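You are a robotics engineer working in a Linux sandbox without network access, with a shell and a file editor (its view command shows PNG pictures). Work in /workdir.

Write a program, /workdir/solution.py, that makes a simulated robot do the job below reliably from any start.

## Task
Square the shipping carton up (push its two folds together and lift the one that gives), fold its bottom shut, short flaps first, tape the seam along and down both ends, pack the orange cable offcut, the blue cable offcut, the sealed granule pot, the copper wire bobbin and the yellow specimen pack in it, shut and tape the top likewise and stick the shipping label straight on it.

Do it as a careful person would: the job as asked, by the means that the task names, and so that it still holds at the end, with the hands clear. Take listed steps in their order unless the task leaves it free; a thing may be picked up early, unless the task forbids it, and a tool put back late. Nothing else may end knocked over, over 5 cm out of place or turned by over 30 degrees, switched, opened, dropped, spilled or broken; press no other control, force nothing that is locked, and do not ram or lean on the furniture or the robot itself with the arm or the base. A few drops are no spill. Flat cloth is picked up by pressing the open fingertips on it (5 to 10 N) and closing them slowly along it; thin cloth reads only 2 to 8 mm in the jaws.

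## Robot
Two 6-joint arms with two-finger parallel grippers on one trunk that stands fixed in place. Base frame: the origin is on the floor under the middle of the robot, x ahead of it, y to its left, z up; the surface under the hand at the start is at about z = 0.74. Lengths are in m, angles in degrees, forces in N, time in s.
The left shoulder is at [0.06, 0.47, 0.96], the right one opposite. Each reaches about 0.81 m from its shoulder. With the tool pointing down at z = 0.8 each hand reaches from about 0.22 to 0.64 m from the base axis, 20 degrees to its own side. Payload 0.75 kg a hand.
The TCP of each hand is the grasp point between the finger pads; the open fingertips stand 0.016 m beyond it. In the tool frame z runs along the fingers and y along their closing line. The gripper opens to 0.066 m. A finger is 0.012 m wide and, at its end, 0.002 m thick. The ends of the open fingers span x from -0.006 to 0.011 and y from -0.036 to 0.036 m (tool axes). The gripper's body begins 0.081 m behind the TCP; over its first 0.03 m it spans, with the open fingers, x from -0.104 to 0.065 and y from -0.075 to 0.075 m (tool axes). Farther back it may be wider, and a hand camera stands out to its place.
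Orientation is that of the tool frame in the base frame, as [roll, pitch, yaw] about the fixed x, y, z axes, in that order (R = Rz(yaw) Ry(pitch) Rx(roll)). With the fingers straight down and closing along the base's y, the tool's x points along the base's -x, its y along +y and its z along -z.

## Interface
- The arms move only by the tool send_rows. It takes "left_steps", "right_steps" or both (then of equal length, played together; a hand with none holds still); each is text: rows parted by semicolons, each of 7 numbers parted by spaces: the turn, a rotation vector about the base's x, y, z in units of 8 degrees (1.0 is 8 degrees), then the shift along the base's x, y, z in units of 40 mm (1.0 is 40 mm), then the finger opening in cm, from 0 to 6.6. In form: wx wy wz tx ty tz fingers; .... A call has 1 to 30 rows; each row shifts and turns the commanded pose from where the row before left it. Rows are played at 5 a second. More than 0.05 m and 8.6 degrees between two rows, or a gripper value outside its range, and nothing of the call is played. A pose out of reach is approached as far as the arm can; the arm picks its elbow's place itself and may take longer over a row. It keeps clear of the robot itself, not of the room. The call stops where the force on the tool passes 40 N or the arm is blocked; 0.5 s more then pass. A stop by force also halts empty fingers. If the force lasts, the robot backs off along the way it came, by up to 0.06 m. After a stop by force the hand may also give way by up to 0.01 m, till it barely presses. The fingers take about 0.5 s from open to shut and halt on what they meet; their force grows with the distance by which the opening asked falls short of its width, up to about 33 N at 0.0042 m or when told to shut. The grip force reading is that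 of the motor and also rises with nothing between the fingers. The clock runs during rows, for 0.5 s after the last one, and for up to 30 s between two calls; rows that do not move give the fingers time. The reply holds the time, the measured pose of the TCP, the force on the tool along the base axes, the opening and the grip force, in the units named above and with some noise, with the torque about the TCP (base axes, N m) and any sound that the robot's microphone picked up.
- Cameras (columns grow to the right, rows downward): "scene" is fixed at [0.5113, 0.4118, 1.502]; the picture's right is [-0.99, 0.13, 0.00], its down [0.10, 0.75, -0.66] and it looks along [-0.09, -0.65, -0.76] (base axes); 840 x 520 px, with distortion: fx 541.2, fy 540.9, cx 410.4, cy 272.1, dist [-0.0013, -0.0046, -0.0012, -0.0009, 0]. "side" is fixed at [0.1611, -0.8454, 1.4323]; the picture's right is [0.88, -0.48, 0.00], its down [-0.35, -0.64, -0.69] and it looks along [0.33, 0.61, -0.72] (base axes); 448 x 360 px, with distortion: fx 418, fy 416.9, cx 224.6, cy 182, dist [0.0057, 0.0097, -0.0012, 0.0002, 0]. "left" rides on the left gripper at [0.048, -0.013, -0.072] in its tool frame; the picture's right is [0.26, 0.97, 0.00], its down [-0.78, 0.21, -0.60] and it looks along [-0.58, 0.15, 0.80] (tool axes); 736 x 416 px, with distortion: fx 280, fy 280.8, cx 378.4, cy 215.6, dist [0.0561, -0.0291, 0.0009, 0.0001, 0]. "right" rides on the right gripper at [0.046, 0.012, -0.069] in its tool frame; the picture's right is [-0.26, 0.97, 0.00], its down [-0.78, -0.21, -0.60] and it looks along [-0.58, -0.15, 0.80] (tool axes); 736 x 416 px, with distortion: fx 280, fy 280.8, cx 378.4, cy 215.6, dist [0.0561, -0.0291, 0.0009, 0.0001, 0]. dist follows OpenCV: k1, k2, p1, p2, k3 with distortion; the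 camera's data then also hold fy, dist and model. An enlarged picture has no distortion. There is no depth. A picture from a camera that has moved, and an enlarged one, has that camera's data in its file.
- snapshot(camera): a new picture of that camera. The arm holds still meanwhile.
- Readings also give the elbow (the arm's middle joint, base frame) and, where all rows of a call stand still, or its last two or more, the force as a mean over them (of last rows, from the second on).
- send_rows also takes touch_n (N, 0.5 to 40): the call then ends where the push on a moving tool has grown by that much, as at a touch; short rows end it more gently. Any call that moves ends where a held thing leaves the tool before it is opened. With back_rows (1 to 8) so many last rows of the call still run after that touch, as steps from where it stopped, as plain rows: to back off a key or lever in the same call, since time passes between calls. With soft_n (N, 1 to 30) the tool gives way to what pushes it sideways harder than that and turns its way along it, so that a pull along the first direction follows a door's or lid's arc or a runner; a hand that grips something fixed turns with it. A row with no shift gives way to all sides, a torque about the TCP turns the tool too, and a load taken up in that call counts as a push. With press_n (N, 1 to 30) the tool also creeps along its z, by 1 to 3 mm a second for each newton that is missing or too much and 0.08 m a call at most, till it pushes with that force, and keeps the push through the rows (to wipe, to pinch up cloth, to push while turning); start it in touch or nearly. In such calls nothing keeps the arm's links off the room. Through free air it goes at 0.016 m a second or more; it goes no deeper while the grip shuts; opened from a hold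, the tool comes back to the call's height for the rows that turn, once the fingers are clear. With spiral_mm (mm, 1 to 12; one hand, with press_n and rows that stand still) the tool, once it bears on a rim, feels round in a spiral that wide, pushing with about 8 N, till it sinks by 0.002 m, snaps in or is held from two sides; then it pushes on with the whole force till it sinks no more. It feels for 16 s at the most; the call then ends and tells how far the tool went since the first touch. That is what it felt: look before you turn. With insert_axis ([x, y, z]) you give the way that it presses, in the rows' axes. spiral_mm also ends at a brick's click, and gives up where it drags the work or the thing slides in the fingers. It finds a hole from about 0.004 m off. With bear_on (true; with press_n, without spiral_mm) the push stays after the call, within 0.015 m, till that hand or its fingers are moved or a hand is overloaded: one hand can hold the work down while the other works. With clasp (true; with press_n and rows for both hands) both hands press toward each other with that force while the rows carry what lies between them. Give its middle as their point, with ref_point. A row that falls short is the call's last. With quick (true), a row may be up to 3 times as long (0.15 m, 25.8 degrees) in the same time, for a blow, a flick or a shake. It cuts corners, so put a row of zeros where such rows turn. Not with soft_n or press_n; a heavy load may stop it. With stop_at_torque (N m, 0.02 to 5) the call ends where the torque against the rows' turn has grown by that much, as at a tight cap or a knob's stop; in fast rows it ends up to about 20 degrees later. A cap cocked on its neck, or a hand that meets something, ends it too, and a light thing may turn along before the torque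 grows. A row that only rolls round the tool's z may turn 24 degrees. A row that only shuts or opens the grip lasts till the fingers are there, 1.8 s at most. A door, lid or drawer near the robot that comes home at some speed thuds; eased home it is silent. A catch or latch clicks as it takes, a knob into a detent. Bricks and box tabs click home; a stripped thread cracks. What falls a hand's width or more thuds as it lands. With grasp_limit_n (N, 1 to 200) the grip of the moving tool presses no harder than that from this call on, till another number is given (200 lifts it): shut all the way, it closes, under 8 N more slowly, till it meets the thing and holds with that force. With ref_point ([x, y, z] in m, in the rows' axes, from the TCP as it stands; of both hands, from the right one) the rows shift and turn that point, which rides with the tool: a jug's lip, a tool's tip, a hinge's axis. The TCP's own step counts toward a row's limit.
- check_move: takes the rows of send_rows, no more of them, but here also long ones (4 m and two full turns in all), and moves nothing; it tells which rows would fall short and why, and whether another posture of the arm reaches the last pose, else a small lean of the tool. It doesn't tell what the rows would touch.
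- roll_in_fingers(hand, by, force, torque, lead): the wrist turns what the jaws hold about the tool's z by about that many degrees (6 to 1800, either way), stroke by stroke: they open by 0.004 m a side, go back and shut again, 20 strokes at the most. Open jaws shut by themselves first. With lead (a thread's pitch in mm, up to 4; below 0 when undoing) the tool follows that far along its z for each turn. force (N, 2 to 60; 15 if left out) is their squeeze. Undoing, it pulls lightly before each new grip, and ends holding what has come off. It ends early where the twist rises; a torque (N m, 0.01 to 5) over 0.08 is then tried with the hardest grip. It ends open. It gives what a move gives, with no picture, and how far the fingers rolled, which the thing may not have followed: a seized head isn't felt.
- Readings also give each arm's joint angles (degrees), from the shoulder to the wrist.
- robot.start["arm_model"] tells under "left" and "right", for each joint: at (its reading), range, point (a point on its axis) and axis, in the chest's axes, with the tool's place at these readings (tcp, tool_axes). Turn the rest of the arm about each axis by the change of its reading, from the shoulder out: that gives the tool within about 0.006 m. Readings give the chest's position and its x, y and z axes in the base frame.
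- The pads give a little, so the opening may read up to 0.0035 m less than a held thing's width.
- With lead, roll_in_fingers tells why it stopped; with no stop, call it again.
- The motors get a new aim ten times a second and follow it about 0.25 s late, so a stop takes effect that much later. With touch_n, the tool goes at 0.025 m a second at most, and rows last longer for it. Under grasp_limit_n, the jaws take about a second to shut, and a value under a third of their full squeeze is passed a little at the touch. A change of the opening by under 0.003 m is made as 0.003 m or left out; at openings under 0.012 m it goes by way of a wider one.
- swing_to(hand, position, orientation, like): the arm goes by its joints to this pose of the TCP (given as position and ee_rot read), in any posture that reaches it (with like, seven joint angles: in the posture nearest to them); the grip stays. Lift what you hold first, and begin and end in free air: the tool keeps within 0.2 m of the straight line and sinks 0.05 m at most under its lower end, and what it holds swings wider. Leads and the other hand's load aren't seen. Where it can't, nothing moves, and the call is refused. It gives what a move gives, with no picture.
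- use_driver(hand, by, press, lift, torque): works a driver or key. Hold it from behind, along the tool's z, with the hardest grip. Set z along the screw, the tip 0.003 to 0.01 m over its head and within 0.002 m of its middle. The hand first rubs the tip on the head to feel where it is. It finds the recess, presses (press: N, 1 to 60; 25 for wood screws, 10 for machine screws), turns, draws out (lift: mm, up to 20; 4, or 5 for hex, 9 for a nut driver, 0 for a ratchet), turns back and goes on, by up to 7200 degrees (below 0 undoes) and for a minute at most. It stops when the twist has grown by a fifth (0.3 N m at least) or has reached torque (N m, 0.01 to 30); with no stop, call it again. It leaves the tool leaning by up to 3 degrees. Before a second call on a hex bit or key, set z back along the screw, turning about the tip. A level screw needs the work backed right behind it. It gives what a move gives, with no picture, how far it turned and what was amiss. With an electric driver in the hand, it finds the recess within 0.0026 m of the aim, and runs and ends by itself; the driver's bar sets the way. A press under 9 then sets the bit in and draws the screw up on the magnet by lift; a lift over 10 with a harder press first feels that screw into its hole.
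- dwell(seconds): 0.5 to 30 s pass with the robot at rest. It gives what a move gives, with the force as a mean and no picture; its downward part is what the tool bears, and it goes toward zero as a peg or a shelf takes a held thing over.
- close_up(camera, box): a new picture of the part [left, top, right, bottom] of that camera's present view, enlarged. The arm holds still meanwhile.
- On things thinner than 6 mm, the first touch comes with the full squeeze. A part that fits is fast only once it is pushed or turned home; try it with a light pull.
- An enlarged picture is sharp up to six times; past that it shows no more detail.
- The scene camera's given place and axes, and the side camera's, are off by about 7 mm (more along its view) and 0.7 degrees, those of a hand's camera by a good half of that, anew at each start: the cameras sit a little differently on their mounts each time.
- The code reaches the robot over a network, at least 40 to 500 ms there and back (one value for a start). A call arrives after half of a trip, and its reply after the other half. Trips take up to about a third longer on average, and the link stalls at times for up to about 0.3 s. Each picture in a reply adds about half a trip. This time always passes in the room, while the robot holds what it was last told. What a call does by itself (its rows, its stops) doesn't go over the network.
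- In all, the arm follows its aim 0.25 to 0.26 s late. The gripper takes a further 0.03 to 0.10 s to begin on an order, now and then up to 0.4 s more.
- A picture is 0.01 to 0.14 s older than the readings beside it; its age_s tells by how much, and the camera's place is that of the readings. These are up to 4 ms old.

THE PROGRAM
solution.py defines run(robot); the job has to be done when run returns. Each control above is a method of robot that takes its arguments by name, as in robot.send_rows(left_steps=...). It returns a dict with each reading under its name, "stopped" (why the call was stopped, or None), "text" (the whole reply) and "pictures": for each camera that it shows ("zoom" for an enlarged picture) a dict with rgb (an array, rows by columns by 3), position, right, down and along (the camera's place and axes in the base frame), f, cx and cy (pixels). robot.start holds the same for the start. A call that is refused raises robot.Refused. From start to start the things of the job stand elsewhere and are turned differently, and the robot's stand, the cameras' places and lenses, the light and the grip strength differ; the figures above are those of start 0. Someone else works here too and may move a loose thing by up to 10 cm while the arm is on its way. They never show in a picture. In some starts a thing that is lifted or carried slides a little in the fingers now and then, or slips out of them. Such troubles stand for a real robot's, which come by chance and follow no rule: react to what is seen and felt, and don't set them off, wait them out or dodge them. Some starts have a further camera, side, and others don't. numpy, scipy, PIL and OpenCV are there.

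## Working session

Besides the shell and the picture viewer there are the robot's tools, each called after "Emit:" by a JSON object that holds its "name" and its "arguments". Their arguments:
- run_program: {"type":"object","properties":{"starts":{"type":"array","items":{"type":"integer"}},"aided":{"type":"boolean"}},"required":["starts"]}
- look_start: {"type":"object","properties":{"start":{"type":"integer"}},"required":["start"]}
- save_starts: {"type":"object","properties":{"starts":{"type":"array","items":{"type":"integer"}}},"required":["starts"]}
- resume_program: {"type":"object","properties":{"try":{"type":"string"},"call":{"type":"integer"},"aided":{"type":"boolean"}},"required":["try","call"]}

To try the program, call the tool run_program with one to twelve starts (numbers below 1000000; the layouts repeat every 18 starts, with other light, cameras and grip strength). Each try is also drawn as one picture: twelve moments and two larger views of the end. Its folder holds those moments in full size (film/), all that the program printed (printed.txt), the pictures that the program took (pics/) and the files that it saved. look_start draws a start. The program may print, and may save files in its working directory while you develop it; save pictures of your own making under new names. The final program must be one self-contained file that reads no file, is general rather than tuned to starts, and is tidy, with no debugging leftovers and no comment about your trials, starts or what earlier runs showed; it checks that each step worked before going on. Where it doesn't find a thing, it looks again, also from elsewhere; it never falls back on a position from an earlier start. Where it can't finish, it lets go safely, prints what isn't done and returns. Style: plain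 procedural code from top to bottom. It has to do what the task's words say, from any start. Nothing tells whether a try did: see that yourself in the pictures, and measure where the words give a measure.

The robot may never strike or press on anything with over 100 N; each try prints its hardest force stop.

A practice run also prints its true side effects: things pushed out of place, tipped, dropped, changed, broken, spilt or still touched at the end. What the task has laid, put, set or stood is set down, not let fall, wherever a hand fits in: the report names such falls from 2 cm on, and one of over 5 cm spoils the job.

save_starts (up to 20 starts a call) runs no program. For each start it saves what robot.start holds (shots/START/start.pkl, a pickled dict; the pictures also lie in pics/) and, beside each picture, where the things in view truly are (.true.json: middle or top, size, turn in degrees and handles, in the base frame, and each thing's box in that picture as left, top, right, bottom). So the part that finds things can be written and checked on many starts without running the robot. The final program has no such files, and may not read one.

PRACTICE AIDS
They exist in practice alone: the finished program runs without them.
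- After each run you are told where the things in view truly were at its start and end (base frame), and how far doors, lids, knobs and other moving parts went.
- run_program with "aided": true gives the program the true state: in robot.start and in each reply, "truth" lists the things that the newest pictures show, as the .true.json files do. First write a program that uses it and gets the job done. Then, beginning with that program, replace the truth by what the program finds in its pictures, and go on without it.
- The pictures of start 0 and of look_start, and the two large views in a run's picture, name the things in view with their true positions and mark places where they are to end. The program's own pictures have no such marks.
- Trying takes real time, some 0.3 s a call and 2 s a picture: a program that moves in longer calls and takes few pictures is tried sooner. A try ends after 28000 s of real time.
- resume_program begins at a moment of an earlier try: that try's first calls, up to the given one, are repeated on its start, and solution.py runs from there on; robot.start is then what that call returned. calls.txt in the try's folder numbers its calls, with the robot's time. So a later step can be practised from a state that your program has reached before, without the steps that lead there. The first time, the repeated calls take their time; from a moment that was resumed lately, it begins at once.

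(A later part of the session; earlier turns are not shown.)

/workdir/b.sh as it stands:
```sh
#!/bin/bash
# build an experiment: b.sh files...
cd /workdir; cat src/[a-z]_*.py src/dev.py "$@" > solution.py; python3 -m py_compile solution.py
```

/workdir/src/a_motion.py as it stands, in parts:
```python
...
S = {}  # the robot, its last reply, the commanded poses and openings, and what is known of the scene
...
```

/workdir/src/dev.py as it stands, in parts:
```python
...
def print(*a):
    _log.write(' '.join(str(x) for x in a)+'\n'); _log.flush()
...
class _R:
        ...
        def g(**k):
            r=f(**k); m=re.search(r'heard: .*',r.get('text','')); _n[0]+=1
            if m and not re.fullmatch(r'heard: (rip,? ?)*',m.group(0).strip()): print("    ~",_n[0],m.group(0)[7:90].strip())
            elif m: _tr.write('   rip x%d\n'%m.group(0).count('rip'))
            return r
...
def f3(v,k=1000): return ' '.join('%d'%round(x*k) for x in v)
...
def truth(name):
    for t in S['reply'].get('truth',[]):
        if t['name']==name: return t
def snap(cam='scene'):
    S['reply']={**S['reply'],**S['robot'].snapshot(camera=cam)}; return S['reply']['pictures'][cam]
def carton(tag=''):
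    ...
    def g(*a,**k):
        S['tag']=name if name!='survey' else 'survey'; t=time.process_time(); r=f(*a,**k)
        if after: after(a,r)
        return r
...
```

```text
truly, at the start (base frame, m): shipping carton middle [0.44, -0.115, 0.742], turned -90.0 degrees; orange cable offcut middle [0.373, 0.044, 0.754], turned 6.0 degrees; shipping carton inside top [0.395, -0.115, 0.828], turned -90.0 degrees; blue cable offcut middle [0.484, 0.292, 0.752], turned 167.0 degrees; sealed granule pot middle [0.31, 0.147, 0.76], turned -115.0 degrees; copper wire bobbin middle [0.416, 0.216, 0.758], turned 125.0 degrees; yellow specimen pack middle [0.455, 0.121, 0.754], turned -104.0 degrees; shipping label middle [0.56, 0.1, 0.815], turned -90.0 degrees; shipping carton left bottom flap middle [0.35, -0.08, 0.749], turned to 0.0 degrees (shut 90.0, open 0.0); shipping carton front bottom flap middle [0.346, -0.115, 0.742], turned to 0.0 degrees (shut 90.0, open 0.0); shipping carton left wall middle [0.44, -0.08, 0.749], turned to 2.0 degrees (shut 90.0, open 0.0); shipping carton back bottom flap middle [0.346, -0.285, 0.752], turned to 0.0 degrees (shut 90.0, open 0.0); shipping carton back wall middle [0.44, -0.285, 0.752], turned to 178.0 degrees (shut 90.0, open 0.0); shipping carton right bottom flap middle [0.35, -0.32, 0.745], turned to -0.0 degrees (shut 90.0, open 0.0); shipping carton left top flap middle [0.53, -0.08, 0.749], turned to 0.0 degrees (shut 90.0, open 0.0); label feeder middle [0.586, 0.1, 0.777], turned -90.0 degrees
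truly, at the end (base frame, m): shipping carton middle [0.435, -0.095, 0.792], turned -48.0 degrees; orange cable offcut middle [0.388, -0.095, 0.761], turned 132.0 degrees; shipping carton inside top [0.37, -0.153, 0.748], turned -48.0 degrees; blue cable offcut middle [0.313, -0.164, 0.759], turned 131.0 degrees; sealed granule pot middle [0.366, -0.155, 0.763], turned 133.0 degrees; copper wire bobbin middle [0.363, -0.156, 0.801], turned 45.0 degrees; yellow specimen pack middle [0.318, -0.097, 0.761], turned 42.0 degrees; shipping label middle [0.384, -0.106, 0.845], turned -138.0 degrees; red tape gun middle [0.462, -0.531, 0.769], turned 13.0 degrees; shipping carton back top flap middle [0.338, -0.183, 0.843], turned to 89.9 degrees (shut 90.0, open 0.0); shipping carton right top flap middle [0.423, -0.212, 0.839], turned to 90.7 degrees (shut 90.0, open 0.0); shipping carton back wall middle [0.306, -0.212, 0.792], turned to 90.4 degrees (shut 90.0, open 0.0)
truly, parts that move: shipping carton left bottom flap turns from 90 (shut) to 0 (open) degrees: 0 at the start, -28.2 to 144.3 on the way, 89.7 at the end; shipping carton front bottom flap turns from 90 (shut) to 0 (open) degrees: 0 at the start, 0 to 90.3 on the way, 90 at the end; shipping carton left wall turns from 90 (shut) to 0 (open) degrees: 2 at the start, 2 to 135 on the way, 89.6 at the end; shipping carton back bottom flap turns from 90 (shut) to 0 (open) degrees: 0 at the start, 0 to 90.4 on the way, 90 at the end; shipping carton back wall turns from 90 (shut) to 0 (open) degrees: 178 at the start, 45 to 178 on the way, 90.4 at the end; shipping carton right bottom flap turns from 90 (shut) to 0 (open) degrees: -0 at the start, -31.9 to 147.7 on the way, 89.7 at the end; shipping carton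 left top flap turns from 90 (shut) to 0 (open) degrees: 0 at the start, -22.4 to 137 on the way, 90.1 at the end; shipping carton right wall turns from 90 (shut) to 0 (open) degrees: 2 at the start, 2 to 135 on the way, 89.6 at the end
The carton is packed, taped and labelled.

start 133: the program ran to its end; ended at 1353 s after 614 calls; force stops 0; side effects: none; picture: runs/108_start133/film.png
truly, at the start (base frame, m): shipping carton middle [0.439, -0.29, 0.742], turned -89.0 degrees; orange cable offcut middle [0.369, 0.113, 0.754], turned -89.0 degrees; shipping carton inside top [0.395, -0.291, 0.828], turned -89.0 degrees; blue cable offcut middle [0.449, -0.012, 0.752], turned -10.0 degrees; sealed granule pot middle [0.495, 0.064, 0.76], turned 109.0 degrees; copper wire bobbin middle [0.409, -0.092, 0.758], turned 73.0 degrees; yellow specimen pack middle [0.644, 0.076, 0.754], turned 4.0 degrees; shipping label middle [0.599, -0.072, 0.815], turned -92.0 degrees; shipping carton front bottom flap middle [0.345, -0.291, 0.742], turned to 0.0 degrees (shut 90.0, open 0.0); shipping carton back wall middle [0.441, -0.46, 0.752], turned to 178.0 degrees (shut 90.0, open 0.0); shipping carton back bottom flap middle [0.347, -0.461, 0.752], turned to 0.0 degrees (shut 90.0, open 0.0); shipping carton left wall middle [0.439, -0.255, 0.749], turned to 2.0 degrees (shut 90.0, open 0.0); shipping carton left bottom flap middle [0.349, -0.256, 0.749], turned to 0.0 degrees (shut 90.0, open 0.0); shipping carton right wall middle [0.442, -0.495, 0.745], turned to 2.0 degrees (shut 90.0, open 0.0); shipping carton right bottom flap middle [0.352, -0.496, 0.745], turned to -0.0 degrees (shut 90.0, open 0.0); shipping carton front top flap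 middle [0.533, -0.289, 0.742], turned to 0.0 degrees (shut 90.0, open 0.0)
truly, at the end (base frame, m): shipping carton middle [0.446, -0.099, 0.792], turned -48.0 degrees; orange cable offcut middle [0.401, -0.104, 0.761], turned -47.0 degrees; shipping carton inside top [0.381, -0.157, 0.748], turned -48.0 degrees; blue cable offcut middle [0.324, -0.174, 0.759], turned -49.0 degrees; sealed granule pot middle [0.379, -0.164, 0.763], turned 1.0 degrees; copper wire bobbin middle [0.386, -0.164, 0.801], turned -3.0 degrees; yellow specimen pack middle [0.332, -0.107, 0.761], turned -139.0 degrees; shipping label middle [0.397, -0.115, 0.845], turned -140.0 degrees; shipping carton back top flap middle [0.351, -0.189, 0.843], turned to 90.0 degrees (shut 90.0, open 0.0); shipping carton right top flap middle [0.434, -0.217, 0.838], turned to 91.3 degrees (shut 90.0, open 0.0); shipping carton back wall middle [0.319, -0.218, 0.792], turned to 91.2 degrees (shut 90.0, open 0.0)
truly, parts that move: shipping carton front bottom flap turns from 90 (shut) to 0 (open) degrees: 0 at the start, 0 to 90.3 on the way, 90 at the end; shipping carton back wall turns from 90 (shut) to 0 (open) degrees: 178 at the start, 45 to 178 on the way, 91.2 at the end; shipping carton back bottom flap turns from 90 (shut) to 0 (open) degrees: 0 at the start, 0 to 90.3 on the way, 90 at the end; shipping carton left wall turns from 90 (shut) to 0 (open) degrees: 2 at the start, 2 to 135 on the way, 88.8 at the end; shipping carton left bottom flap turns from 90 (shut) to 0 (open) degrees: 0 at the start, -28.3 to 144.7 on the way, 89.7 at the end; shipping carton right wall turns from 90 (shut) to 0 (open) degrees: 2 at the start, 2 to 135 on the way, 88.8 at the end; shipping carton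 right bottom flap turns from 90 (shut) to 0 (open) degrees: -0 at the start, -34 to 148.7 on the way, 89.7 at the end; shipping carton front top flap turns from 90 (shut) to 0 (open) degrees: 0 at the start, -1.8 to 90.3 on the way, 90.3 at the end
The carton is packed, taped and labelled.

start 134: the program ran to its end; ended at 1566 s after 602 calls; force stops 0; side effects: none; picture: runs/108_start134/film.png
truly, at the start (base frame, m): shipping carton middle [0.424, -0.264, 0.742], turned -70.0 degrees; orange cable offcut middle [0.353, -0.02, 0.754], turned 29.0 degrees; shipping carton inside top [0.382, -0.28, 0.828], turned -70.0 degrees; blue cable offcut middle [0.502, 0.194, 0.752], turned 162.0 degrees; sealed granule pot middle [0.309, 0.091, 0.76], turned 156.0 degrees; copper wire bobbin middle [0.39, 0.097, 0.758], turned -88.0 degrees; yellow specimen pack middle [0.547, 0.108, 0.754], turned -70.0 degrees; shipping label middle [0.556, -0.01, 0.815], turned -91.0 degrees; shipping carton left wall middle [0.412, -0.231, 0.749], turned to 2.0 degrees (shut 90.0, open 0.0); shipping carton front top flap middle [0.512, -0.232, 0.742], turned to 0.0 degrees (shut 90.0, open 0.0); shipping carton back wall middle [0.483, -0.424, 0.752], turned to 178.0 degrees (shut 90.0, open 0.0); shipping carton left top flap middle [0.497, -0.2, 0.749], turned to 0.0 degrees (shut 90.0, open 0.0); shipping carton front bottom flap middle [0.336, -0.296, 0.742], turned to 0.0 degrees (shut 90.0, open 0.0); shipping carton left bottom flap middle [0.328, -0.262, 0.749], turned to 0.0 degrees (shut 90.0, open 0.0); shipping carton back top flap middle [0.571, -0.392, 0.752], turned to 0.0 degrees (shut 90.0, open 0.0); shipping carton back bottom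 flap middle [0.394, -0.456, 0.752], turned to 0.0 degrees (shut 90.0, open 0.0)
truly, at the end (base frame, m): shipping carton middle [0.427, -0.091, 0.792], turned -49.0 degrees; orange cable offcut middle [0.384, -0.097, 0.761], turned -49.0 degrees; shipping carton inside top [0.362, -0.148, 0.748], turned -49.0 degrees; blue cable offcut middle [0.31, -0.164, 0.759], turned -50.0 degrees; sealed granule pot middle [0.363, -0.154, 0.763], turned 20.0 degrees; yellow specimen pack middle [0.314, -0.099, 0.761], turned 42.0 degrees; shipping label middle [0.376, -0.106, 0.845], turned -140.0 degrees; red tape gun middle [0.468, -0.627, 0.769], turned 20.0 degrees; shipping carton right top flap middle [0.414, -0.209, 0.838], turned to 91.9 degrees (shut 90.0, open 0.0); shipping carton back top flap middle [0.331, -0.18, 0.843], turned to 90.0 degrees (shut 90.0, open 0.0); shipping carton back wall middle [0.299, -0.208, 0.792], turned to 91.3 degrees (shut 90.0, open 0.0)
truly, parts that move: shipping carton left wall turns from 90 (shut) to 0 (open) degrees: 2 at the start, 2 to 135 on the way, 88.7 at the end; shipping carton front top flap turns from 90 (shut) to 0 (open) degrees: 0 at the start, -1.3 to 90.4 on the way, 90.3 at the end; shipping carton back wall turns from 90 (shut) to 0 (open) degrees: 178 at the start, 45 to 178 on the way, 91.3 at the end; shipping carton left top flap turns from 90 (shut) to 0 (open) degrees: 0 at the start, -28.3 to 137 on the way, 90.1 at the end; shipping carton front bottom flap turns from 90 (shut) to 0 (open) degrees: 0 at the start, 0 to 90.3 on the way, 90 at the end; shipping carton left bottom flap turns from 90 (shut) to 0 (open) degrees: 0 at the start, -29 to 144.7 on the way, 89.7 at the end; shipping carton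 back top flap turns from 90 (shut) to 0 (open) degrees: 0 at the start, -4 to 90.4 on the way, 90 at the end; shipping carton back bottom flap turns from 90 (shut) to 0 (open) degrees: 0 at the start, -0.1 to 90.4 on the way, 90 at the end
The carton is packed, taped and labelled.
```

```bash
cd /workdir; cp solution.py /tmp/solution_108.py; rm -rf /tmp/src_108; cp -r src /tmp/src_108; ls runs/108_start131 runs/108_start131/film; tail -50 runs/108_start131/calls.txt | cut -c1-220; ls runs/108_start131/pics | tail -20
```

```text
runs/108_start131:
calls.txt
film
film.png
pics
printed.txt
solution.py

runs/108_start131/film:
00_0s.png
01_11s.png
02_33s.png
03_48s.png
04_74s.png
05_91s.png
06_103s.png
07_124s.png
08_141s.png
09_163s.png
10_223s.png
11_239s.png
54 114.0 s send_rows
55 116.4 s send_rows
56 117.8 s send_rows
57 119.2 s send_rows
58 122.0 s send_rows
59 122.1 s snapshot
60 123.8 s send_rows
61 123.9 s snapshot
62 126.8 s send_rows
63 126.9 s snapshot
64 129.4 s send_rows
65 132.8 s send_rows
66 134.0 s send_rows
67 135.2 s send_rows
68 137.5 s send_rows
69 137.6 s snapshot
70 140.6 s send_rows
71 141.6 s send_rows
72 143.2 s send_rows
73 145.6 s send_rows
74 152.7 s send_rows
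75 155.3 s send_rows
76 159.3 s send_rows
77 160.5 s send_rows
78 162.9 s send_rows
79 167.1 s send_rows
80 192.7 s dwell
81 197.5 s send_rows
82 199.9 s send_rows
83 204.4 s send_rows
84 204.5 s snapshot
85 204.7 s snapshot
86 208.0 s send_rows
87 208.1 s snapshot
88 208.2 s snapshot
89 211.8 s send_rows
90 211.9 s snapshot
91 212.1 s snapshot
92 222.7 s send_rows
93 222.8 s snapshot
94 224.5 s send_rows
95 224.5 s snapshot
96 227.8 s send_rows
97 227.9 s snapshot
98 231.4 s send_rows
99 231.5 s snapshot
100 235.2 s send_rows
101 235.3 s snapshot
102 236.8 s send_rows
103 239.2 s send_rows
108_right.json
108_right.png
110_left.json
110_left.png
111_right.json
111_right.png
113_left.json
113_left.png
114_right.json
114_right.png
117_left.json
117_left.png
119_left.json
119_left.png
121_right.json
121_right.png
123_right.json
123_right.png
126_right.json
126_right.png
```

View /workdir/runs/108_start131/film.png

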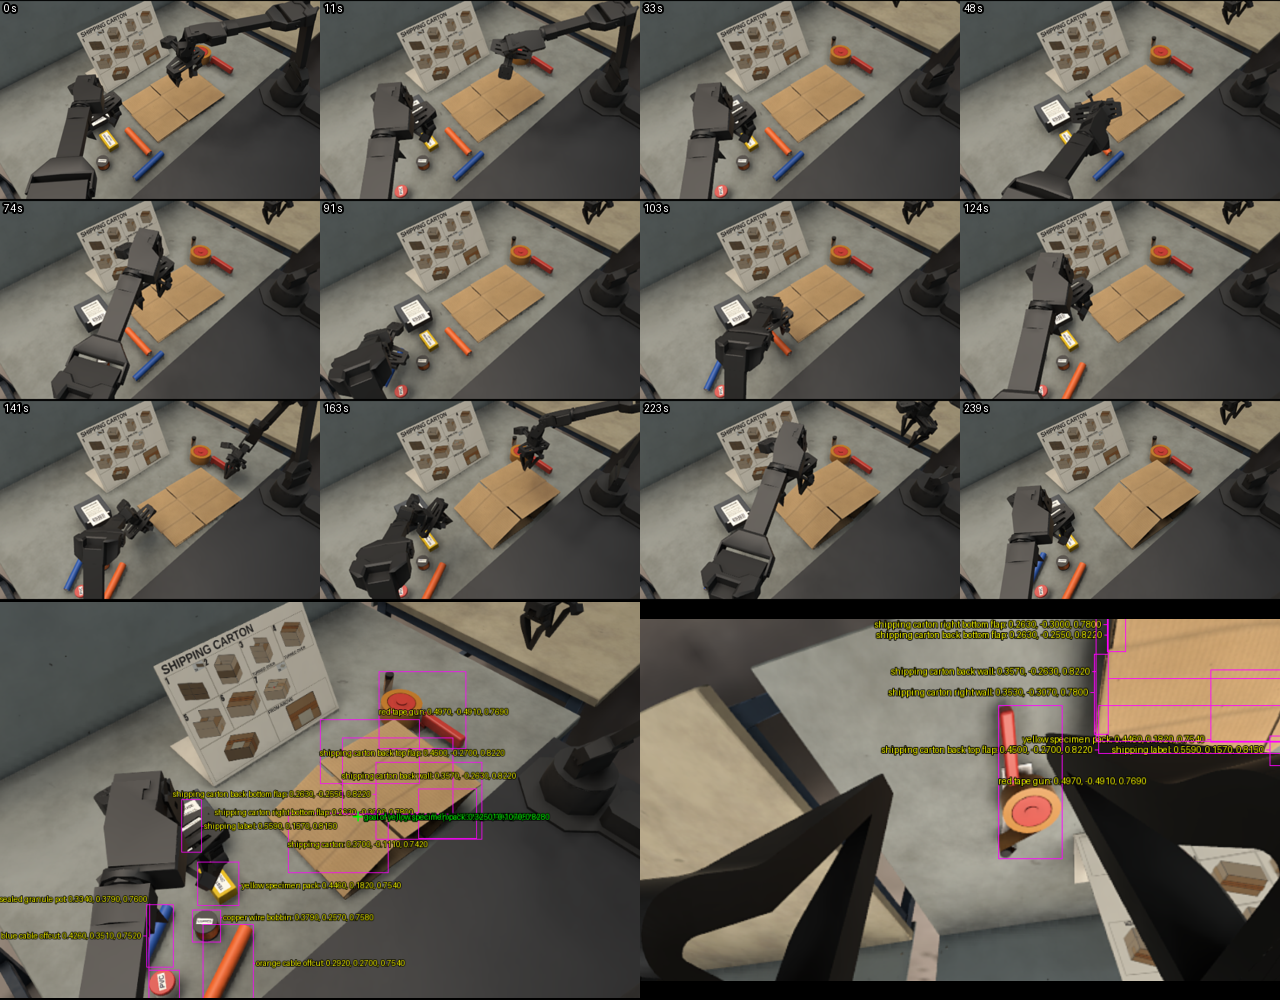

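View /workdir/runs/108_start121/film.png

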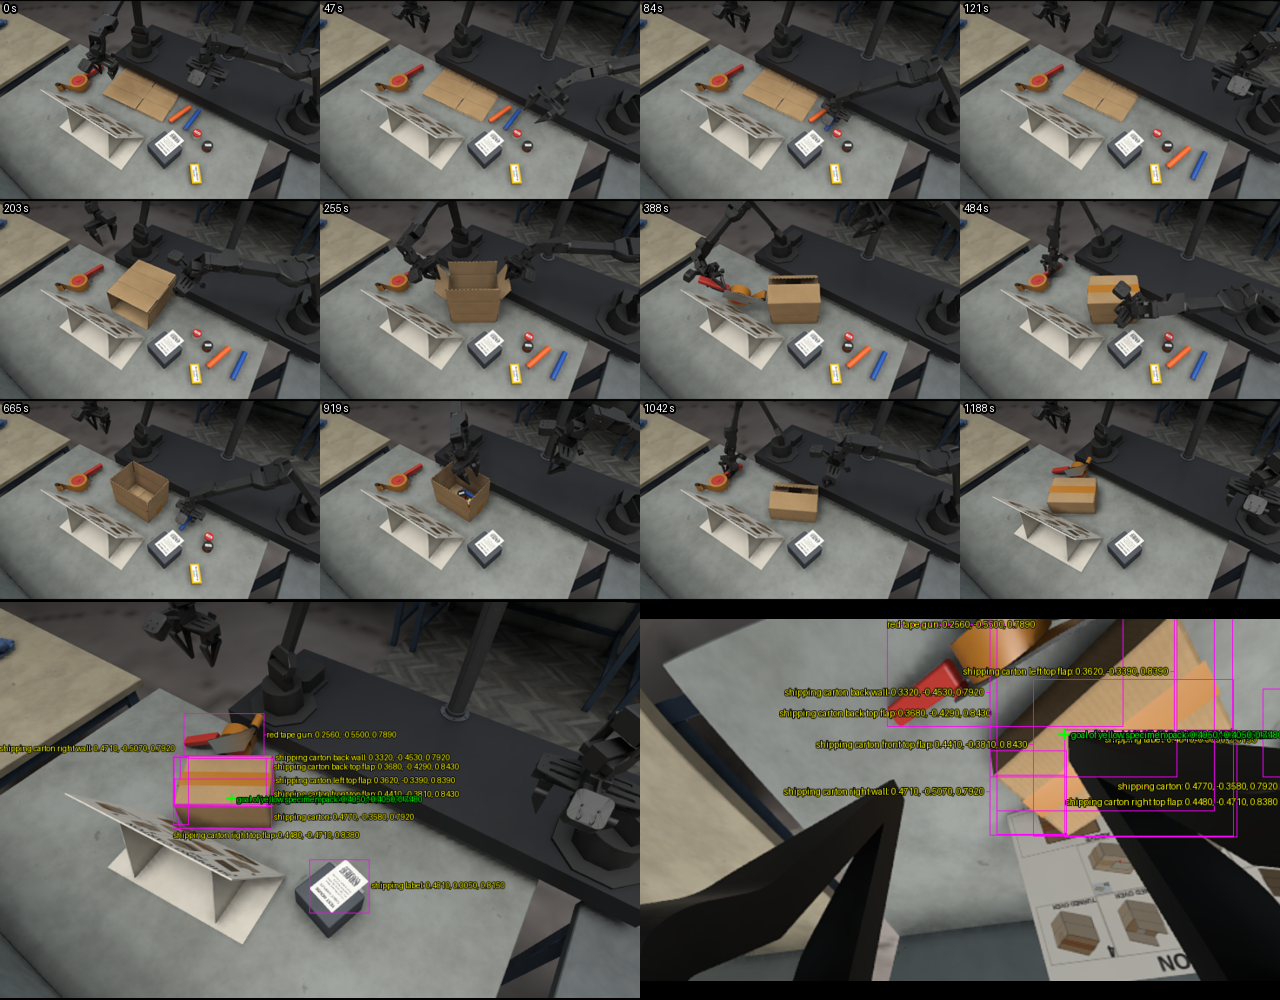

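```bash
cd /workdir && tail -75 runs/108_start121/calls.txt | cut -c1-220 | tr '\n' ';'; ls runs/108_start121/pics | tail -40 | grep png | tr '\n' ' '; cat src/dev.py; cat dev/s1.py; cat g.sh
```

```text
468 1022.2 s send_rows;469 1023.6 s send_rows;470 1026.0 s send_rows;471 1026.1 s snapshot;472 1026.3 s snapshot;473 1030.3 s send_rows;474 1030.4 s snapshot;475 1037.2 s send_rows;476 1038.0 s send_rows;477 1039.0 s send_rows;478 1041.8 s send_rows;479 1044.7 s send_rows;480 1048.7 s send_rows;481 1051.1 s send_rows;482 1052.5 s send_rows;483 1059.2 s send_rows;484 1061.8 s send_rows;485 1063.6 s send_rows;486 1063.7 s snapshot;487 1069.4 s send_rows;488 1070.2 s send_rows;489 1072.2 s send_rows;490 1076.9 s send_rows;491 1078.9 s send_rows;492 1080.6 s send_rows;493 1086.2 s send_rows;494 1088.6 s send_rows;495 1095.2 s send_rows;496 1096.0 s send_rows;497 1096.8 s send_rows;498 1099.4 s send_rows;499 1103.6 s send_rows;500 1105.6 s send_rows;501 1112.3 s send_rows;502 1116.1 s send_rows;503 1122.7 s send_rows;504 1123.9 s send_rows;505 1126.3 s send_rows;506 1131.2 s send_rows;507 1133.6 s send_rows;508 1135.0 s send_rows;509 1135.8 s send_rows;510 1136.6 s send_rows;511 1137.4 s send_rows;512 1138.2 s send_rows;513 1140.0 s send_rows;514 1140.8 s send_rows;515 1141.6 s send_rows;516 1142.4 s send_rows;517 1143.2 s send_rows;518 1144.0 s send_rows;519 1144.8 s send_rows;520 1145.6 s send_rows;521 1146.5 s send_rows;522 1147.2 s send_rows;523 1148.1 s send_rows;524 1148.9 s send_rows;525 1150.9 s send_rows;526 1152.7 s send_rows;527 1159.3 s send_rows;528 1161.3 s send_rows;529 1164.2 s send_rows;530 1165.8 s send_rows;531 1167.0 s send_rows;532 1171.9 s send_rows;533 1172.0 s snapshot;534 1172.2 s snapshot;535 1174.3 s send_rows;536 1174.4 s snapshot;537 1174.6 s snapshot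;538 1179.0 s send_rows;539 1179.1 s snapshot;540 1179.3 s snapshot;541 1184.8 s send_rows;542 1187.8 s send_rows;401_left.png 419_right.png 430_left.png 441_left.png 458_right.png 469_left.png 487_left.png 488_right.png 504_left.png 505_right.png 520_left.png 521_right.png 523_right.png 536_left.png 585_left.png 586_right.png 588_left.png 589_right.png 591_left.png 592_right.png 
# ================================================================ DEV ONLY
import glob, pickle, copy, time, traceback
np.set_printoptions(precision=4, suppress=True, linewidth=200)
_log=open('log.txt','w'); _tr=open('trace.txt','w'); _hist={}; _n=[0]
import sys
def print(*a):
    _log.write(' '.join(str(x) for x in a)+'\n'); _log.flush()
def _key(): r=S['reply']; return (r['time_s'],tuple(r['left_position']),tuple(r['right_position']))
class _R:
    def __init__(s,r): s._r=r; s.start=r.start; s.Refused=r.Refused
    def __getattr__(s,n):
        f=getattr(s._r,n)
        def g(**k):
            r=f(**k); m=re.search(r'heard: .*',r.get('text','')); _n[0]+=1
            if m and not re.fullmatch(r'heard: (rip,? ?)*',m.group(0).strip()): print("    ~",_n[0],m.group(0)[7:90].strip())
            elif m: _tr.write('   rip x%d\n'%m.group(0).count('rip'))
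            return r
        return g
def init(robot):
    begin(_R(robot))
    if robot.start['time_s']>0:
        best=(9,None,None); k=_key()
        for f in sorted(glob.glob('/workdir/runs/*/state2.pkl')):
            for kk,v in pickle.load(open(f,'rb')).items():
                d=abs(kk[0]-k[0])*0.001+np.abs(A(kk[1])-k[1]).max()+np.abs(A(kk[2])-k[2]).max()
                if d<=best[0]: best=(d,f,v)
        S.update(best[2])
        S.setdefault('packed',[])
        print('resumed',best[1][14:-11],'%.4f'%best[0],S.get('stage'))
def mark(tag=''):
    S['reply']=S['robot'].dwell(seconds=0.5); S['stage']=tag
    _hist[_key()]=copy.deepcopy({k:v for k,v in S.items() if k not in('robot','reply')}); pickle.dump(_hist,open('state2.pkl','wb')); print('MARK',tag,'call',_n[0],'t=',S['reply']['time_s'])
def f3(v,k=1000): return ' '.join('%d'%round(x*k) for x in v)
def show(tag,hs=HANDS,q=False):
    r=S['reply']
    print(' ',tag,*[f"{h[0]}({f3(fingertips(h))}) e({f3(pose(h)[0]-S['aim'][h][0])}) F({f3(r[h+'_contact_force'],1)})"+(f" q({f3(np.delete(r[h+'_joint angles'],2),1)})" if q else '') for h in ([hs] if isinstance(hs,str) else hs)])
_go=go
def go(**kw):
    why=_go(**kw); fr=sys._getframe(1); ch=[]
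    while fr and len(ch)<3 and fr.f_code.co_name not in('stages','run'):
        if fr.f_code.co_name not in('g','move','together','<lambda>','<listcomp>','<genexpr>'): ch.append('%s:%d'%(fr.f_code.co_name,fr.f_lineno))
        fr=fr.f_back
    r=S['reply']; _tr.write('%d t%d %s '%(_n[0],r['time_s'],'<'.join(ch))+' '.join(f"{h[0]}({f3(fingertips(h))}) e({f3(pose(h)[0]-S['aim'][h][0])}) F({f3(r[h+'_contact_force'],1)}) g{opening(h)*1e3:.1f}" for h in HANDS if kw.get(h))+(' STOP '+why[:70] if why else '')+'\n'); _tr.flush()
    if why and 'changed by as much' not in why: print('  STOP',_n[0],ch[:2],why.replace('the force on the tool','F').replace(' hand out of reach, approached as far as the arm can','').replace(' (1 is at the shoulder)','')[:90])
    return why
def truth(name):
    for t in S['reply'].get('truth',[]):
        if t['name']==name: return t
def snap(cam='scene'):
    S['reply']={**S['reply'],**S['robot'].snapshot(camera=cam)}; return S['reply']['pictures'][cam]
def carton(tag=''):
    o={}
    for t in S['reply'].get('truth',[]):
        n=t['name'].replace('shipping carton','').strip()
        if 'carton' in t['name'] and 'now' in t:
            k=''.join(w[0] for w in n.split()); v=t['now']
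            if k=='bw': v=180-v
            if k[1]=='w': k='W'
            o[k[:2]]='%s=%.0f'%(k[:2],v)
        elif t['name']=='shipping carton': o['A']="C(%s) yaw%d"%(f3(t['centre']),t['yaw'])
        elif n=='inside top' and t['centre'][2]>0.84: o['B']='M(%s)'%f3(t['centre'])
    print('   T',tag,' '.join(o[k] for k in sorted(o,key=lambda k:k[::-1]) if not o[k].endswith(('=0','=-0','=1','=-1'))))
def wall():
    for t in S['reply'].get('truth',[]):
        if t['name'].endswith(('left wall','right wall')): return t['now']
        if t['name'].endswith('back wall'): return 180-t['now']
def cframe():
    if truth('shipping carton') is None: snap('scene')
    if truth('shipping carton') is None: snap('side')
    t=truth('shipping carton'); c=A(t['centre']); c[2]=TABLE; a=t['yaw']; return c,a,heading(a),heading(a+90)
def zoomat(cam,P,half):
    if cam in HANDS or 'cam'+cam not in S: pic=snap(cam); S['cam'+cam]={**{k:A(v) for k,v in pic.items() if k!='rgb'},'rgb_h':pic['rgb'].shape[0],'rgb_w':pic['rgb'].shape[1]}
    p=S['cam'+cam]; d=A(P)-p['position']; z=d@p['along']; c=A([p['f']*(d@p['right'])/z+p['cx'],p['f']*(d@p['down'])/z+p['cy']]); r=half*p['f']/np.linalg.norm(d)
    S['reply']={**S['reply'],**S['robot'].close_up(camera=cam,box=[int(b) for b in(max(0,c[0]-r*1.6),max(0,c[1]-r),min(p['rgb_w']-1,c[0]+r*1.6),min(p['rgb_h']-1,c[1]+r))])}
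def chk(h,w,tag=''):
    q,D=joints_for(h,w[0],w[1]); print('  ik',tag,h[0],'D=%.3f'%D,f3(q,1),'' if reaches(h,w[0],w[1]) else 'NO')

_looks=[]; _look=look; S_TRUTH={}
def look(camera):
    r=S['robot'].snapshot(camera=camera); v=view_of(camera,r['pictures'][camera])
    for t in r.get('truth',[]): S_TRUTH[t['name']]=t
    S['reply']={**S['reply'],'truth':r.get('truth',[])}
    _looks.append(dict(camera=camera,at=np.round(v['given'][0],4),reply={k:x for k,x in S['reply'].items() if k not in('pictures','text')},tag=S.get('tag',''),error=dict(S['error']),grey=dict(S['grey']),extra=copy.deepcopy({k:S[k] for k in('box','gun','flat') if k in S})))
    pickle.dump(_looks,open('looks.pkl','wb')); return v

_fit=fit; _fits=[]
def fit(*a,**k):
    r=_fit(*a,**k); _fits.append(r); del _fits[:-12]; return r
def agreed(x):
    for r in _fits[::-1]:
        if len(r[0])>=len(x) and np.allclose(r[0][:len(x)],x): return '%d/%d'%tuple(r[2].sum(0))
def wrapf(name,after=None):
    f=globals()[name]
    def g(*a,**k):
        S['tag']=name if name!='survey' else 'survey'; t=time.process_time(); r=f(*a,**k)
        if after: after(a,r)
        return r
    globals()[name]=g
def _box(a,r): print('  BOX',_n[0],S['stance'],f3(S['box'][:2]),f3(S['box'][2:],1),agreed(S['box'])); carton()
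def _flat(a,r):
    t=S_TRUTH.get('shipping carton'); print('  FLAT',f3(S['at']['flat'][:2]),'%.1f'%S['at']['flat'][2],'true',f3((A(t['centre'])+0.085*heading(t['yaw']))[:2]) if t else '',t and t['yaw'])
def _surv(a,r): print('  edge %.3f'%S['edge'],'leaflet',S['at'].get('leaflet'))
wrapf('sees_carton',lambda a,r:_box(a,r) if r else print('  NOT SEEN',_n[0],S['stance'])); wrapf('see_flat',_flat); wrapf('survey',_surv); wrapf('search',lambda a,r:print('  searched',a[0]))
wrapf('take',lambda a,r:print('  [%d] take'%_n[0],a[0],a[1][:10],r,'tilt %d'%np.degrees(np.arccos(min(1,-a[2][2,2]))),'gap %.1f'%(opening(a[0])*1e3)))
wrapf('set_down',lambda a,r:print('  set',a[0],f3(a[2][:2]),'%d'%a[2][2],r)); wrapf('move_item')
wrapf('touch',lambda a,r:r and print('    touched',a[0],f3(fingertips(a[0])),'F',f3(S['reply'][a[0]+'_contact_force'],1)))
wrapf('sees_gun',lambda a,r:print('  GUN',_n[0],f3(S['gun'][:2],1),f3(S['gun'][2:]),agreed(S['gun']),'grip',S['reply']['right_grip_force']))
wrapf('shows_tape',lambda a,r:r or print('  NO TAPE',_n[0],a[0]))
wrapf('take_label',lambda a,r:print('  HELD',_n[0],r[0],f3(r[1][:2]),f3(r[1][2:],1),agreed(r[1])))
wrapf('put_in',lambda a,r:r or print('  NOT IN',_n[0],a[0]))
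wrapf('draw_near',lambda a,r:print('  drew',_n[0],a[0],a[1]))
wrapf('bend_pair',lambda a,r:r or print('  JAM',_n[0]))
def stages(robot,steps):
    init(robot); names=[n for n,_ in steps]; first=names.index(S['stage'])+1 if S.get('stage') in names else 0
    for n,f in steps[first:]:
        try: f()
        except Failed as e: print('FAILED',n,_n[0],e); snap('scene'); return
        except Exception: print('CRASH',traceback.format_exc()[-700:]); return
        mark(n)
def inside():
    c,a,e,n=carton_axes(); S['tag']='inside'; look_from('right',*vantage('right',around(c,0.09),-90 if abs(a+90)<20 else a,82))
    print('   IN',*['%s(%s)'%(k.split()[-1][:3],f3(A(t['centre']-c-Z*TABLE)@rot(Z,a))) for k in ITEMS for t in [truth(k)] if t and np.linalg.norm((t['centre']-c)[:2])<0.14]); carton()
def lab():
    t=S_TRUTH.get('shipping label'); c=S_TRUTH.get('shipping carton')
    if t and c: print('   L',t['centre'],'off',wrap(t['yaw']-c['yaw'],90),'tilt',t['tilt'],t['foot_top_z'])
STEPS=[('survey',survey),('opened',square_up),('stood',stand_bottom_up),('atwork',lambda:carry_to(work_place())),
 ('longs',shut_flaps),('pics',tape_up),('upright',stand_upright),*[('p'+k.split()[0],lambda k=k:pack(k)) for k in ITEMS],('atwork2',lambda:(carry_to(work_place()),inside())),('longs2',shut_flaps),('pics2',tape_up),
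 ('label',stick_label),('end',lambda:(check_label(),lab()))]
_drag=drag_flat
def drag_flat(goal): mark('cleared'); print('goal',goal); _drag(goal); mark('dragged')
def run(robot): stages(robot,STEPS); clear_hands()
#!/bin/bash
for d in /workdir/runs/$1_*; do echo "== $(basename $d)"; grep "STOP\|FAILED\|NO TAPE\|NOT SEEN\|JAM\|NOT IN\|HELD\|  L \|CRASH\|searched\|drew\|~" $d/log.txt | cut -c1-170; done
```

```bash
cd /workdir && python3 -c "
import cv2,numpy as np
a=cv2.imread('runs/108_start131/film/09_163s.png'); b=cv2.imread('runs/108_start131/film/08_141s.png'); print(a.shape)
cv2.imwrite('/tmp/a.png',np.vstack([b,a]))"; grep -n "open_flat" runs/107_*/trace.txt | cut -c1-200 | head -60
```

```text
(400, 640, 3)
runs/107_start100/trace.txt:37:60 t154 travel:755<open_flat:1272<square_up:1818 l(317 -55 754) e(-6 9 -11) F(-4 8 4) g0.0 r(351 -506 767) e(-4 -2 -2) F(-6 4 5) g12.7
runs/107_start100/trace.txt:38:61 t155 settle:258<open_flat:1273<square_up:1818 l(324 -66 764) e(2 -1 -1) F(-6 8 2) g0.0 r(354 -504 770) e(-1 0 0) F(-6 3 3) g12.7
runs/107_start100/trace.txt:39:62 t157 open_flat:1274<square_up:1818 l(323 -63 740) e(0 1 2) F(0 0 4) g0.0 r(356 -503 745) e(1 1 2) F(-8 2 10) g12.4
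runs/107_start100/trace.txt:40:63 t159 open_flat:1275<square_up:1818 l(325 -73 740) e(2 4 3) F(-10 25 14) g0.0 r(355 -488 744) e(2 -11 2) F(5 -18 -2) g11.2
runs/107_start100/trace.txt:41:65 t168 open_flat:1290<square_up:1818 r(349 -362 901) e(3 0 1) F(0 -3 -5) g32.3
runs/107_start100/trace.txt:42:66 t172 open_flat:1291<square_up:1818 l(333 -127 740) e(5 3 -5) F(-5 13 6) g0.0 r(346 -360 908) e(3 -4 2) F(0 -5 -3) g31.6
runs/107_start100/trace.txt:43:67 t173 open_flat:1295<square_up:1818 r(346 -358 905) e(2 -3 1) F(1 -4 4) g31.6
runs/107_start100/trace.txt:44:68 t176 open_flat:1296<square_up:1818 l(320 27 879) e(4 -3 3) F(6 -6 -4) g0.0
runs/107_start100/trace.txt:45:69 t180 open_flat:1297<square_up:1818 r(341 -268 861) e(3 -2 3) F(-6 -7 8) g32.1
runs/107_start100/trace.txt:46:71 t211 open_flat:1299<square_up:1818 r(346 -375 912) e(1 -2 -1) F(9 3 -1) g32.3
runs/107_start100/trace.txt:47:72 t213 open_flat:1300<square_up:1818 r(349 -403 952) e(2 -1 -1) F(1 1 -7) g32.3
runs/107_start100/trace.txt:48:73 t218 travel:755<sees_carton:1120<open_flat:1302 l(284 13 1069) e(5 -7 7) F(-2 2 -6) g66.0 r(370 -408 1006) e(4 -1 -1) F(-7 -1 -4) g66.0
runs/107_start103/trace.txt:51:75 t155 travel:755<open_flat:1272<square_up:1818 l(309 -72 756) e(-5 7 -9) F(-4 7 4) g0.0 r(344 -517 768) e(0 3 -1) F(-5 2 4) g13.3
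runs/107_start103/trace.txt:52:76 t156 settle:258<open_flat:1273<square_up:1818 l(317 -79 764) e(3 1 -2) F(-6 8 3) g0.0 r(343 -519 768) e(-1 1 -1) F(-2 1 -6) g13.3
runs/107_start103/trace.txt:53:77 t157 settle:258<open_flat:1273<square_up:1818 l(312 -82 766) e(-3 -2 1) F(6 -8 -5) g0.0
runs/107_start103/trace.txt:54:78 t158 settle:258<open_flat:1273<square_up:1818 l(315 -78 765) e(1 2 0) F(5 -9 -4) g0.0
runs/107_start103/trace.txt:55:79 t160 open_flat:1274<square_up:1818 l(317 -80 742) e(2 0 4) F(-6 10 8) g0.0 r(345 -522 745) e(0 -2 3) F(-4 2 5) g13.3
runs/107_start103/trace.txt:56:80 t162 open_flat:1275<square_up:1818 l(319 -90 742) e(4 3 5) F(-8 25 16) g0.0 r(344 -504 745) e(1 -10 3) F(4 -15 -3) g11.8
runs/107_start103/trace.txt:57:82 t172 open_flat:1290<square_up:1818 r(336 -380 902) e(1 -3 2) F(1 -2 -6) g31.9
runs/107_start103/trace.txt:58:83 t176 open_flat:1291<square_up:1818 l(327 -141 742) e(8 5 -4) F(-3 12 8) g0.0 r(336 -378 909) e(2 -7 2) F(0 -5 -5) g31.6
runs/107_start103/trace.txt:59:84 t177 open_flat:1295<square_up:1818 r(336 -376 907) e(1 -5 2) F(4 -4 7) g31.6
runs/107_start103/trace.txt:60:85 t180 open_flat:1296<square_up:1818 l(311 12 880) e(3 -1 4) F(4 -7 -4) g0.0
runs/107_start103/trace.txt:61:86 t184 open_flat:1297<square_up:1818 r(329 -285 864) e(1 -2 4) F(-6 -4 3) g32.2
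runs/107_start103/trace.txt:62:88 t215 open_flat:1299<square_up:1818 r(334 -392 914) e(-1 -4 0) F(7 2 -2) g32.2
runs/107_start103/trace.txt:63:89 t218 open_flat:1300<square_up:1818 r(337 -423 954) e(0 -5 1) F(0 2 -6) g32.2
runs/107_start103/trace.txt:64:90 t223 travel:755<sees_carton:1120<open_flat:1302 l(347 -42 1024) e(5 -6 0) F(-8 13 -5) g65.7 r(359 -428 1009) e(2 -4 2) F(-8 -2 -4) g66.0
runs/107_start105/trace.txt:68:94 t174 travel:755<open_flat:1272<square_up:1818 l(334 -72 752) e(-6 7 -14) F(-6 9 4) g0.0 r(346 -520 769) e(-6 0 0) F(-4 2 4) g13.2
runs/107_start105/trace.txt:69:95 t175 settle:258<open_flat:1273<square_up:1818 l(342 -77 764) e(2 2 -1) F(-2 2 -4) g0.0 r(351 -519 770) e(0 1 0) F(-5 2 3) g13.2
runs/107_start105/trace.txt:70:96 t176 open_flat:1274<square_up:1818 l(339 -80 740) e(-1 -1 1) F(-6 10 5) g0.0 r(354 -519 745) e(2 1 2) F(-6 -1 10) g12.9
runs/107_start105/trace.txt:71:97 t179 open_flat:1275<square_up:1818 l(342 -89 740) e(1 3 2) F(-9 20 8) g0.0 r(353 -502 744) e(1 -9 2) F(4 -16 0) g12.2
runs/107_start105/trace.txt:72:99 t188 open_flat:1290<square_up:1818 r(352 -377 901) e(3 -2 1) F(0 -2 -5) g31.4
runs/107_start105/trace.txt:73:100 t192 open_flat:1291<square_up:1818 l(347 -141 740) e(5 3 -6) F(-6 15 5) g0.0 r(351 -376 908) e(3 -6 2) F(-3 -6 -3) g31.0
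runs/107_start105/trace.txt:74:101 t193 open_flat:1295<square_up:1818 r(352 -375 906) e(3 -4 2) F(2 -4 12) g31.0
runs/107_start105/trace.txt:75:102 t196 open_flat:1296<square_up:1818 l(341 10 881) e(3 -5 5) F(6 -7 -3) g0.0
runs/107_start105/trace.txt:76:103 t200 open_flat:1297<square_up:1818 r(349 -285 861) e(3 -3 3) F(-5 -6 7) g31.4
runs/107_start105/trace.txt:77:105 t230 open_flat:1299<square_up:1818 r(348 -390 910) e(0 -2 -2) F(7 1 -1) g31.4
runs/107_start105/trace.txt:78:106 t233 open_flat:1300<square_up:1818 r(352 -420 951) e(3 -2 -2) F(1 1 -6) g31.4
runs/107_start105/trace.txt:79:107 t237 travel:755<sees_carton:1120<open_flat:1302 l(294 -4 1071) e(5 -8 8) F(-1 0 -4) g66.0 r(334 -453 1061) e(5 -1 -1) F(1 0 -4) g65.3
runs/107_start107/trace.txt:39:62 t121 travel:755<open_flat:1272<square_up:1818 l(330 -61 754) e(-10 9 -12) F(-6 8 4) g0.0 r(340 -510 769) e(-4 1 -1) F(-5 3 4) g12.9
runs/107_start107/trace.txt:40:63 t122 settle:258<open_flat:1273<square_up:1818 l(342 -71 764) e(2 -1 -1) F(-7 8 3) g0.0 r(342 -512 769) e(-1 -1 -1) F(-5 2 2) g12.9
runs/107_start107/trace.txt:41:64 t123 open_flat:1274<square_up:1818 l(338 -71 740) e(-2 -1 1) F(-1 4 6) g0.0 r(344 -511 745) e(1 0 2) F(-7 1 12) g12.5
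runs/107_start107/trace.txt:42:65 t125 open_flat:1275<square_up:1818 l(341 -81 740) e(1 2 2) F(-10 22 12) g0.0 r(343 -493 745) e(0 -8 3) F(3 -15 1) g11.7
runs/107_start107/trace.txt:43:67 t134 open_flat:1290<square_up:1818 r(344 -366 901) e(2 -1 1) F(1 -2 -5) g31.6
runs/107_start107/trace.txt:44:68 t138 open_flat:1291<square_up:1818 l(347 -132 740) e(6 4 -5) F(-5 15 6) g0.0 r(344 -367 908) e(2 -5 2) F(-2 -4 -4) g31.2
runs/107_start107/trace.txt:45:69 t140 open_flat:1295<square_up:1818 r(343 -365 904) e(1 -3 0) F(1 -4 5) g31.6
runs/107_start107/trace.txt:46:70 t142 open_flat:1296<square_up:1818 l(342 20 880) e(3 -4 4) F(7 -8 -4) g0.0
runs/107_start107/trace.txt:47:71 t146 open_flat:1297<square_up:1818 r(343 -276 861) e(2 -3 2) F(-5 -6 4) g31.6
runs/107_start107/trace.txt:48:73 t177 open_flat:1299<square_up:1818 r(342 -381 913) e(0 -1 0) F(7 2 -2) g32.0
runs/107_start107/trace.txt:49:74 t179 open_flat:1300<square_up:1818 r(344 -410 953) e(2 -1 0) F(0 1 -6) g32.0
runs/107_start107/trace.txt:50:75 t184 travel:755<sees_carton:1120<open_flat:1302 l(293 5 1069) e(7 -9 5) F(0 2 -6) g65.9 r(328 -441 1064) e(4 -1 1) F(1 1 -5) g65.9
runs/107_start108/trace.txt:68:95 t181 travel:755<open_flat:1272<square_up:1818 l(341 -73 753) e(-6 8 -12) F(-5 9 3) g0.0 r(329 -521 771) e(-2 0 1) F(-4 3 5) g12.8
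runs/107_start108/trace.txt:69:96 t182 settle:258<open_flat:1273<square_up:1818 l(349 -81 765) e(2 0 -1) F(-7 9 2) g0.0
runs/107_start108/trace.txt:70:97 t184 open_flat:1274<square_up:1818 l(346 -81 740) e(-1 0 1) F(-6 9 4) g0.0 r(330 -521 746) e(0 1 3) F(-9 -1 16) g12.2
runs/107_start108/trace.txt:71:98 t186 open_flat:1275<square_up:1818 l(348 -90 740) e(2 4 2) F(-9 20 9) g0.0 r(333 -503 746) e(1 -9 3) F(2 -17 6) g12.2
runs/107_start108/trace.txt:72:100 t195 open_flat:1290<square_up:1818 r(339 -378 901) e(1 -1 0) F(2 -2 -5) g31.7
runs/107_start108/trace.txt:73:101 t199 open_flat:1291<square_up:1818 l(351 -141 740) e(6 5 -5) F(-7 16 5) g0.0 r(337 -376 908) e(1 -4 2) F(-3 -6 -4) g31.4
runs/107_start108/trace.txt:74:102 t201 open_flat:1295<square_up:1818 r(337 -374 906) e(1 -2 1) F(-2 -4 8) g31.7
runs/107_start108/trace.txt:75:103 t203 open_flat:1296<square_up:1818 l(353 11 878) e(2 -3 3) F(6 -7 -4) g0.0
runs/107_start108/trace.txt:76:104 t207 open_flat:1297<square_up:1818 r(341 -284 861) e(2 -1 2) F(-4 -4 5) g32.0
runs/107_start108/trace.txt:77:106 t238 open_flat:1299<square_up:1818 r(334 -391 912) e(-2 -2 -2) F(8 2 -2) g32.0
```

View /tmp/a.png

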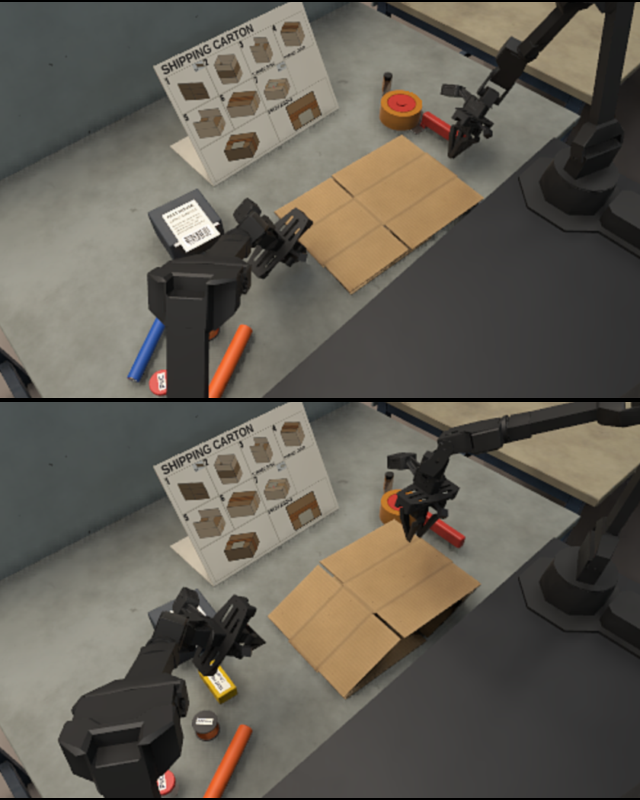

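```bash
cd /workdir && cat > dev/s3.py <<'EOF'
_go3=go
def go(**kw):
    fr=sys._getframe(1); names=[]
    while fr and len(names)<7: names.append(fr.f_code.co_name); fr=fr.f_back
    why=_go3(**kw)
    if ('open_flat' in names and 'sees_carton' not in names and 'settle' not in names) or ('tape_seam' in names and S['stance']=='upright' and 'settle' not in names):
        snap('scene'); g=truth('red tape gun')
        carton('%d'%_n[0]+(' gun(%s)'%f3(g['centre']) if g and 'tape_seam' in names else ''))
    return why
EOF
sed -i "s/if fr.f_code.co_name not in('g','move'/if fr.f_code.co_name not in('g','go','move'/" src/dev.py; ./b.sh dev/s1.py dev/s3.py
```

```text
(no output)
```

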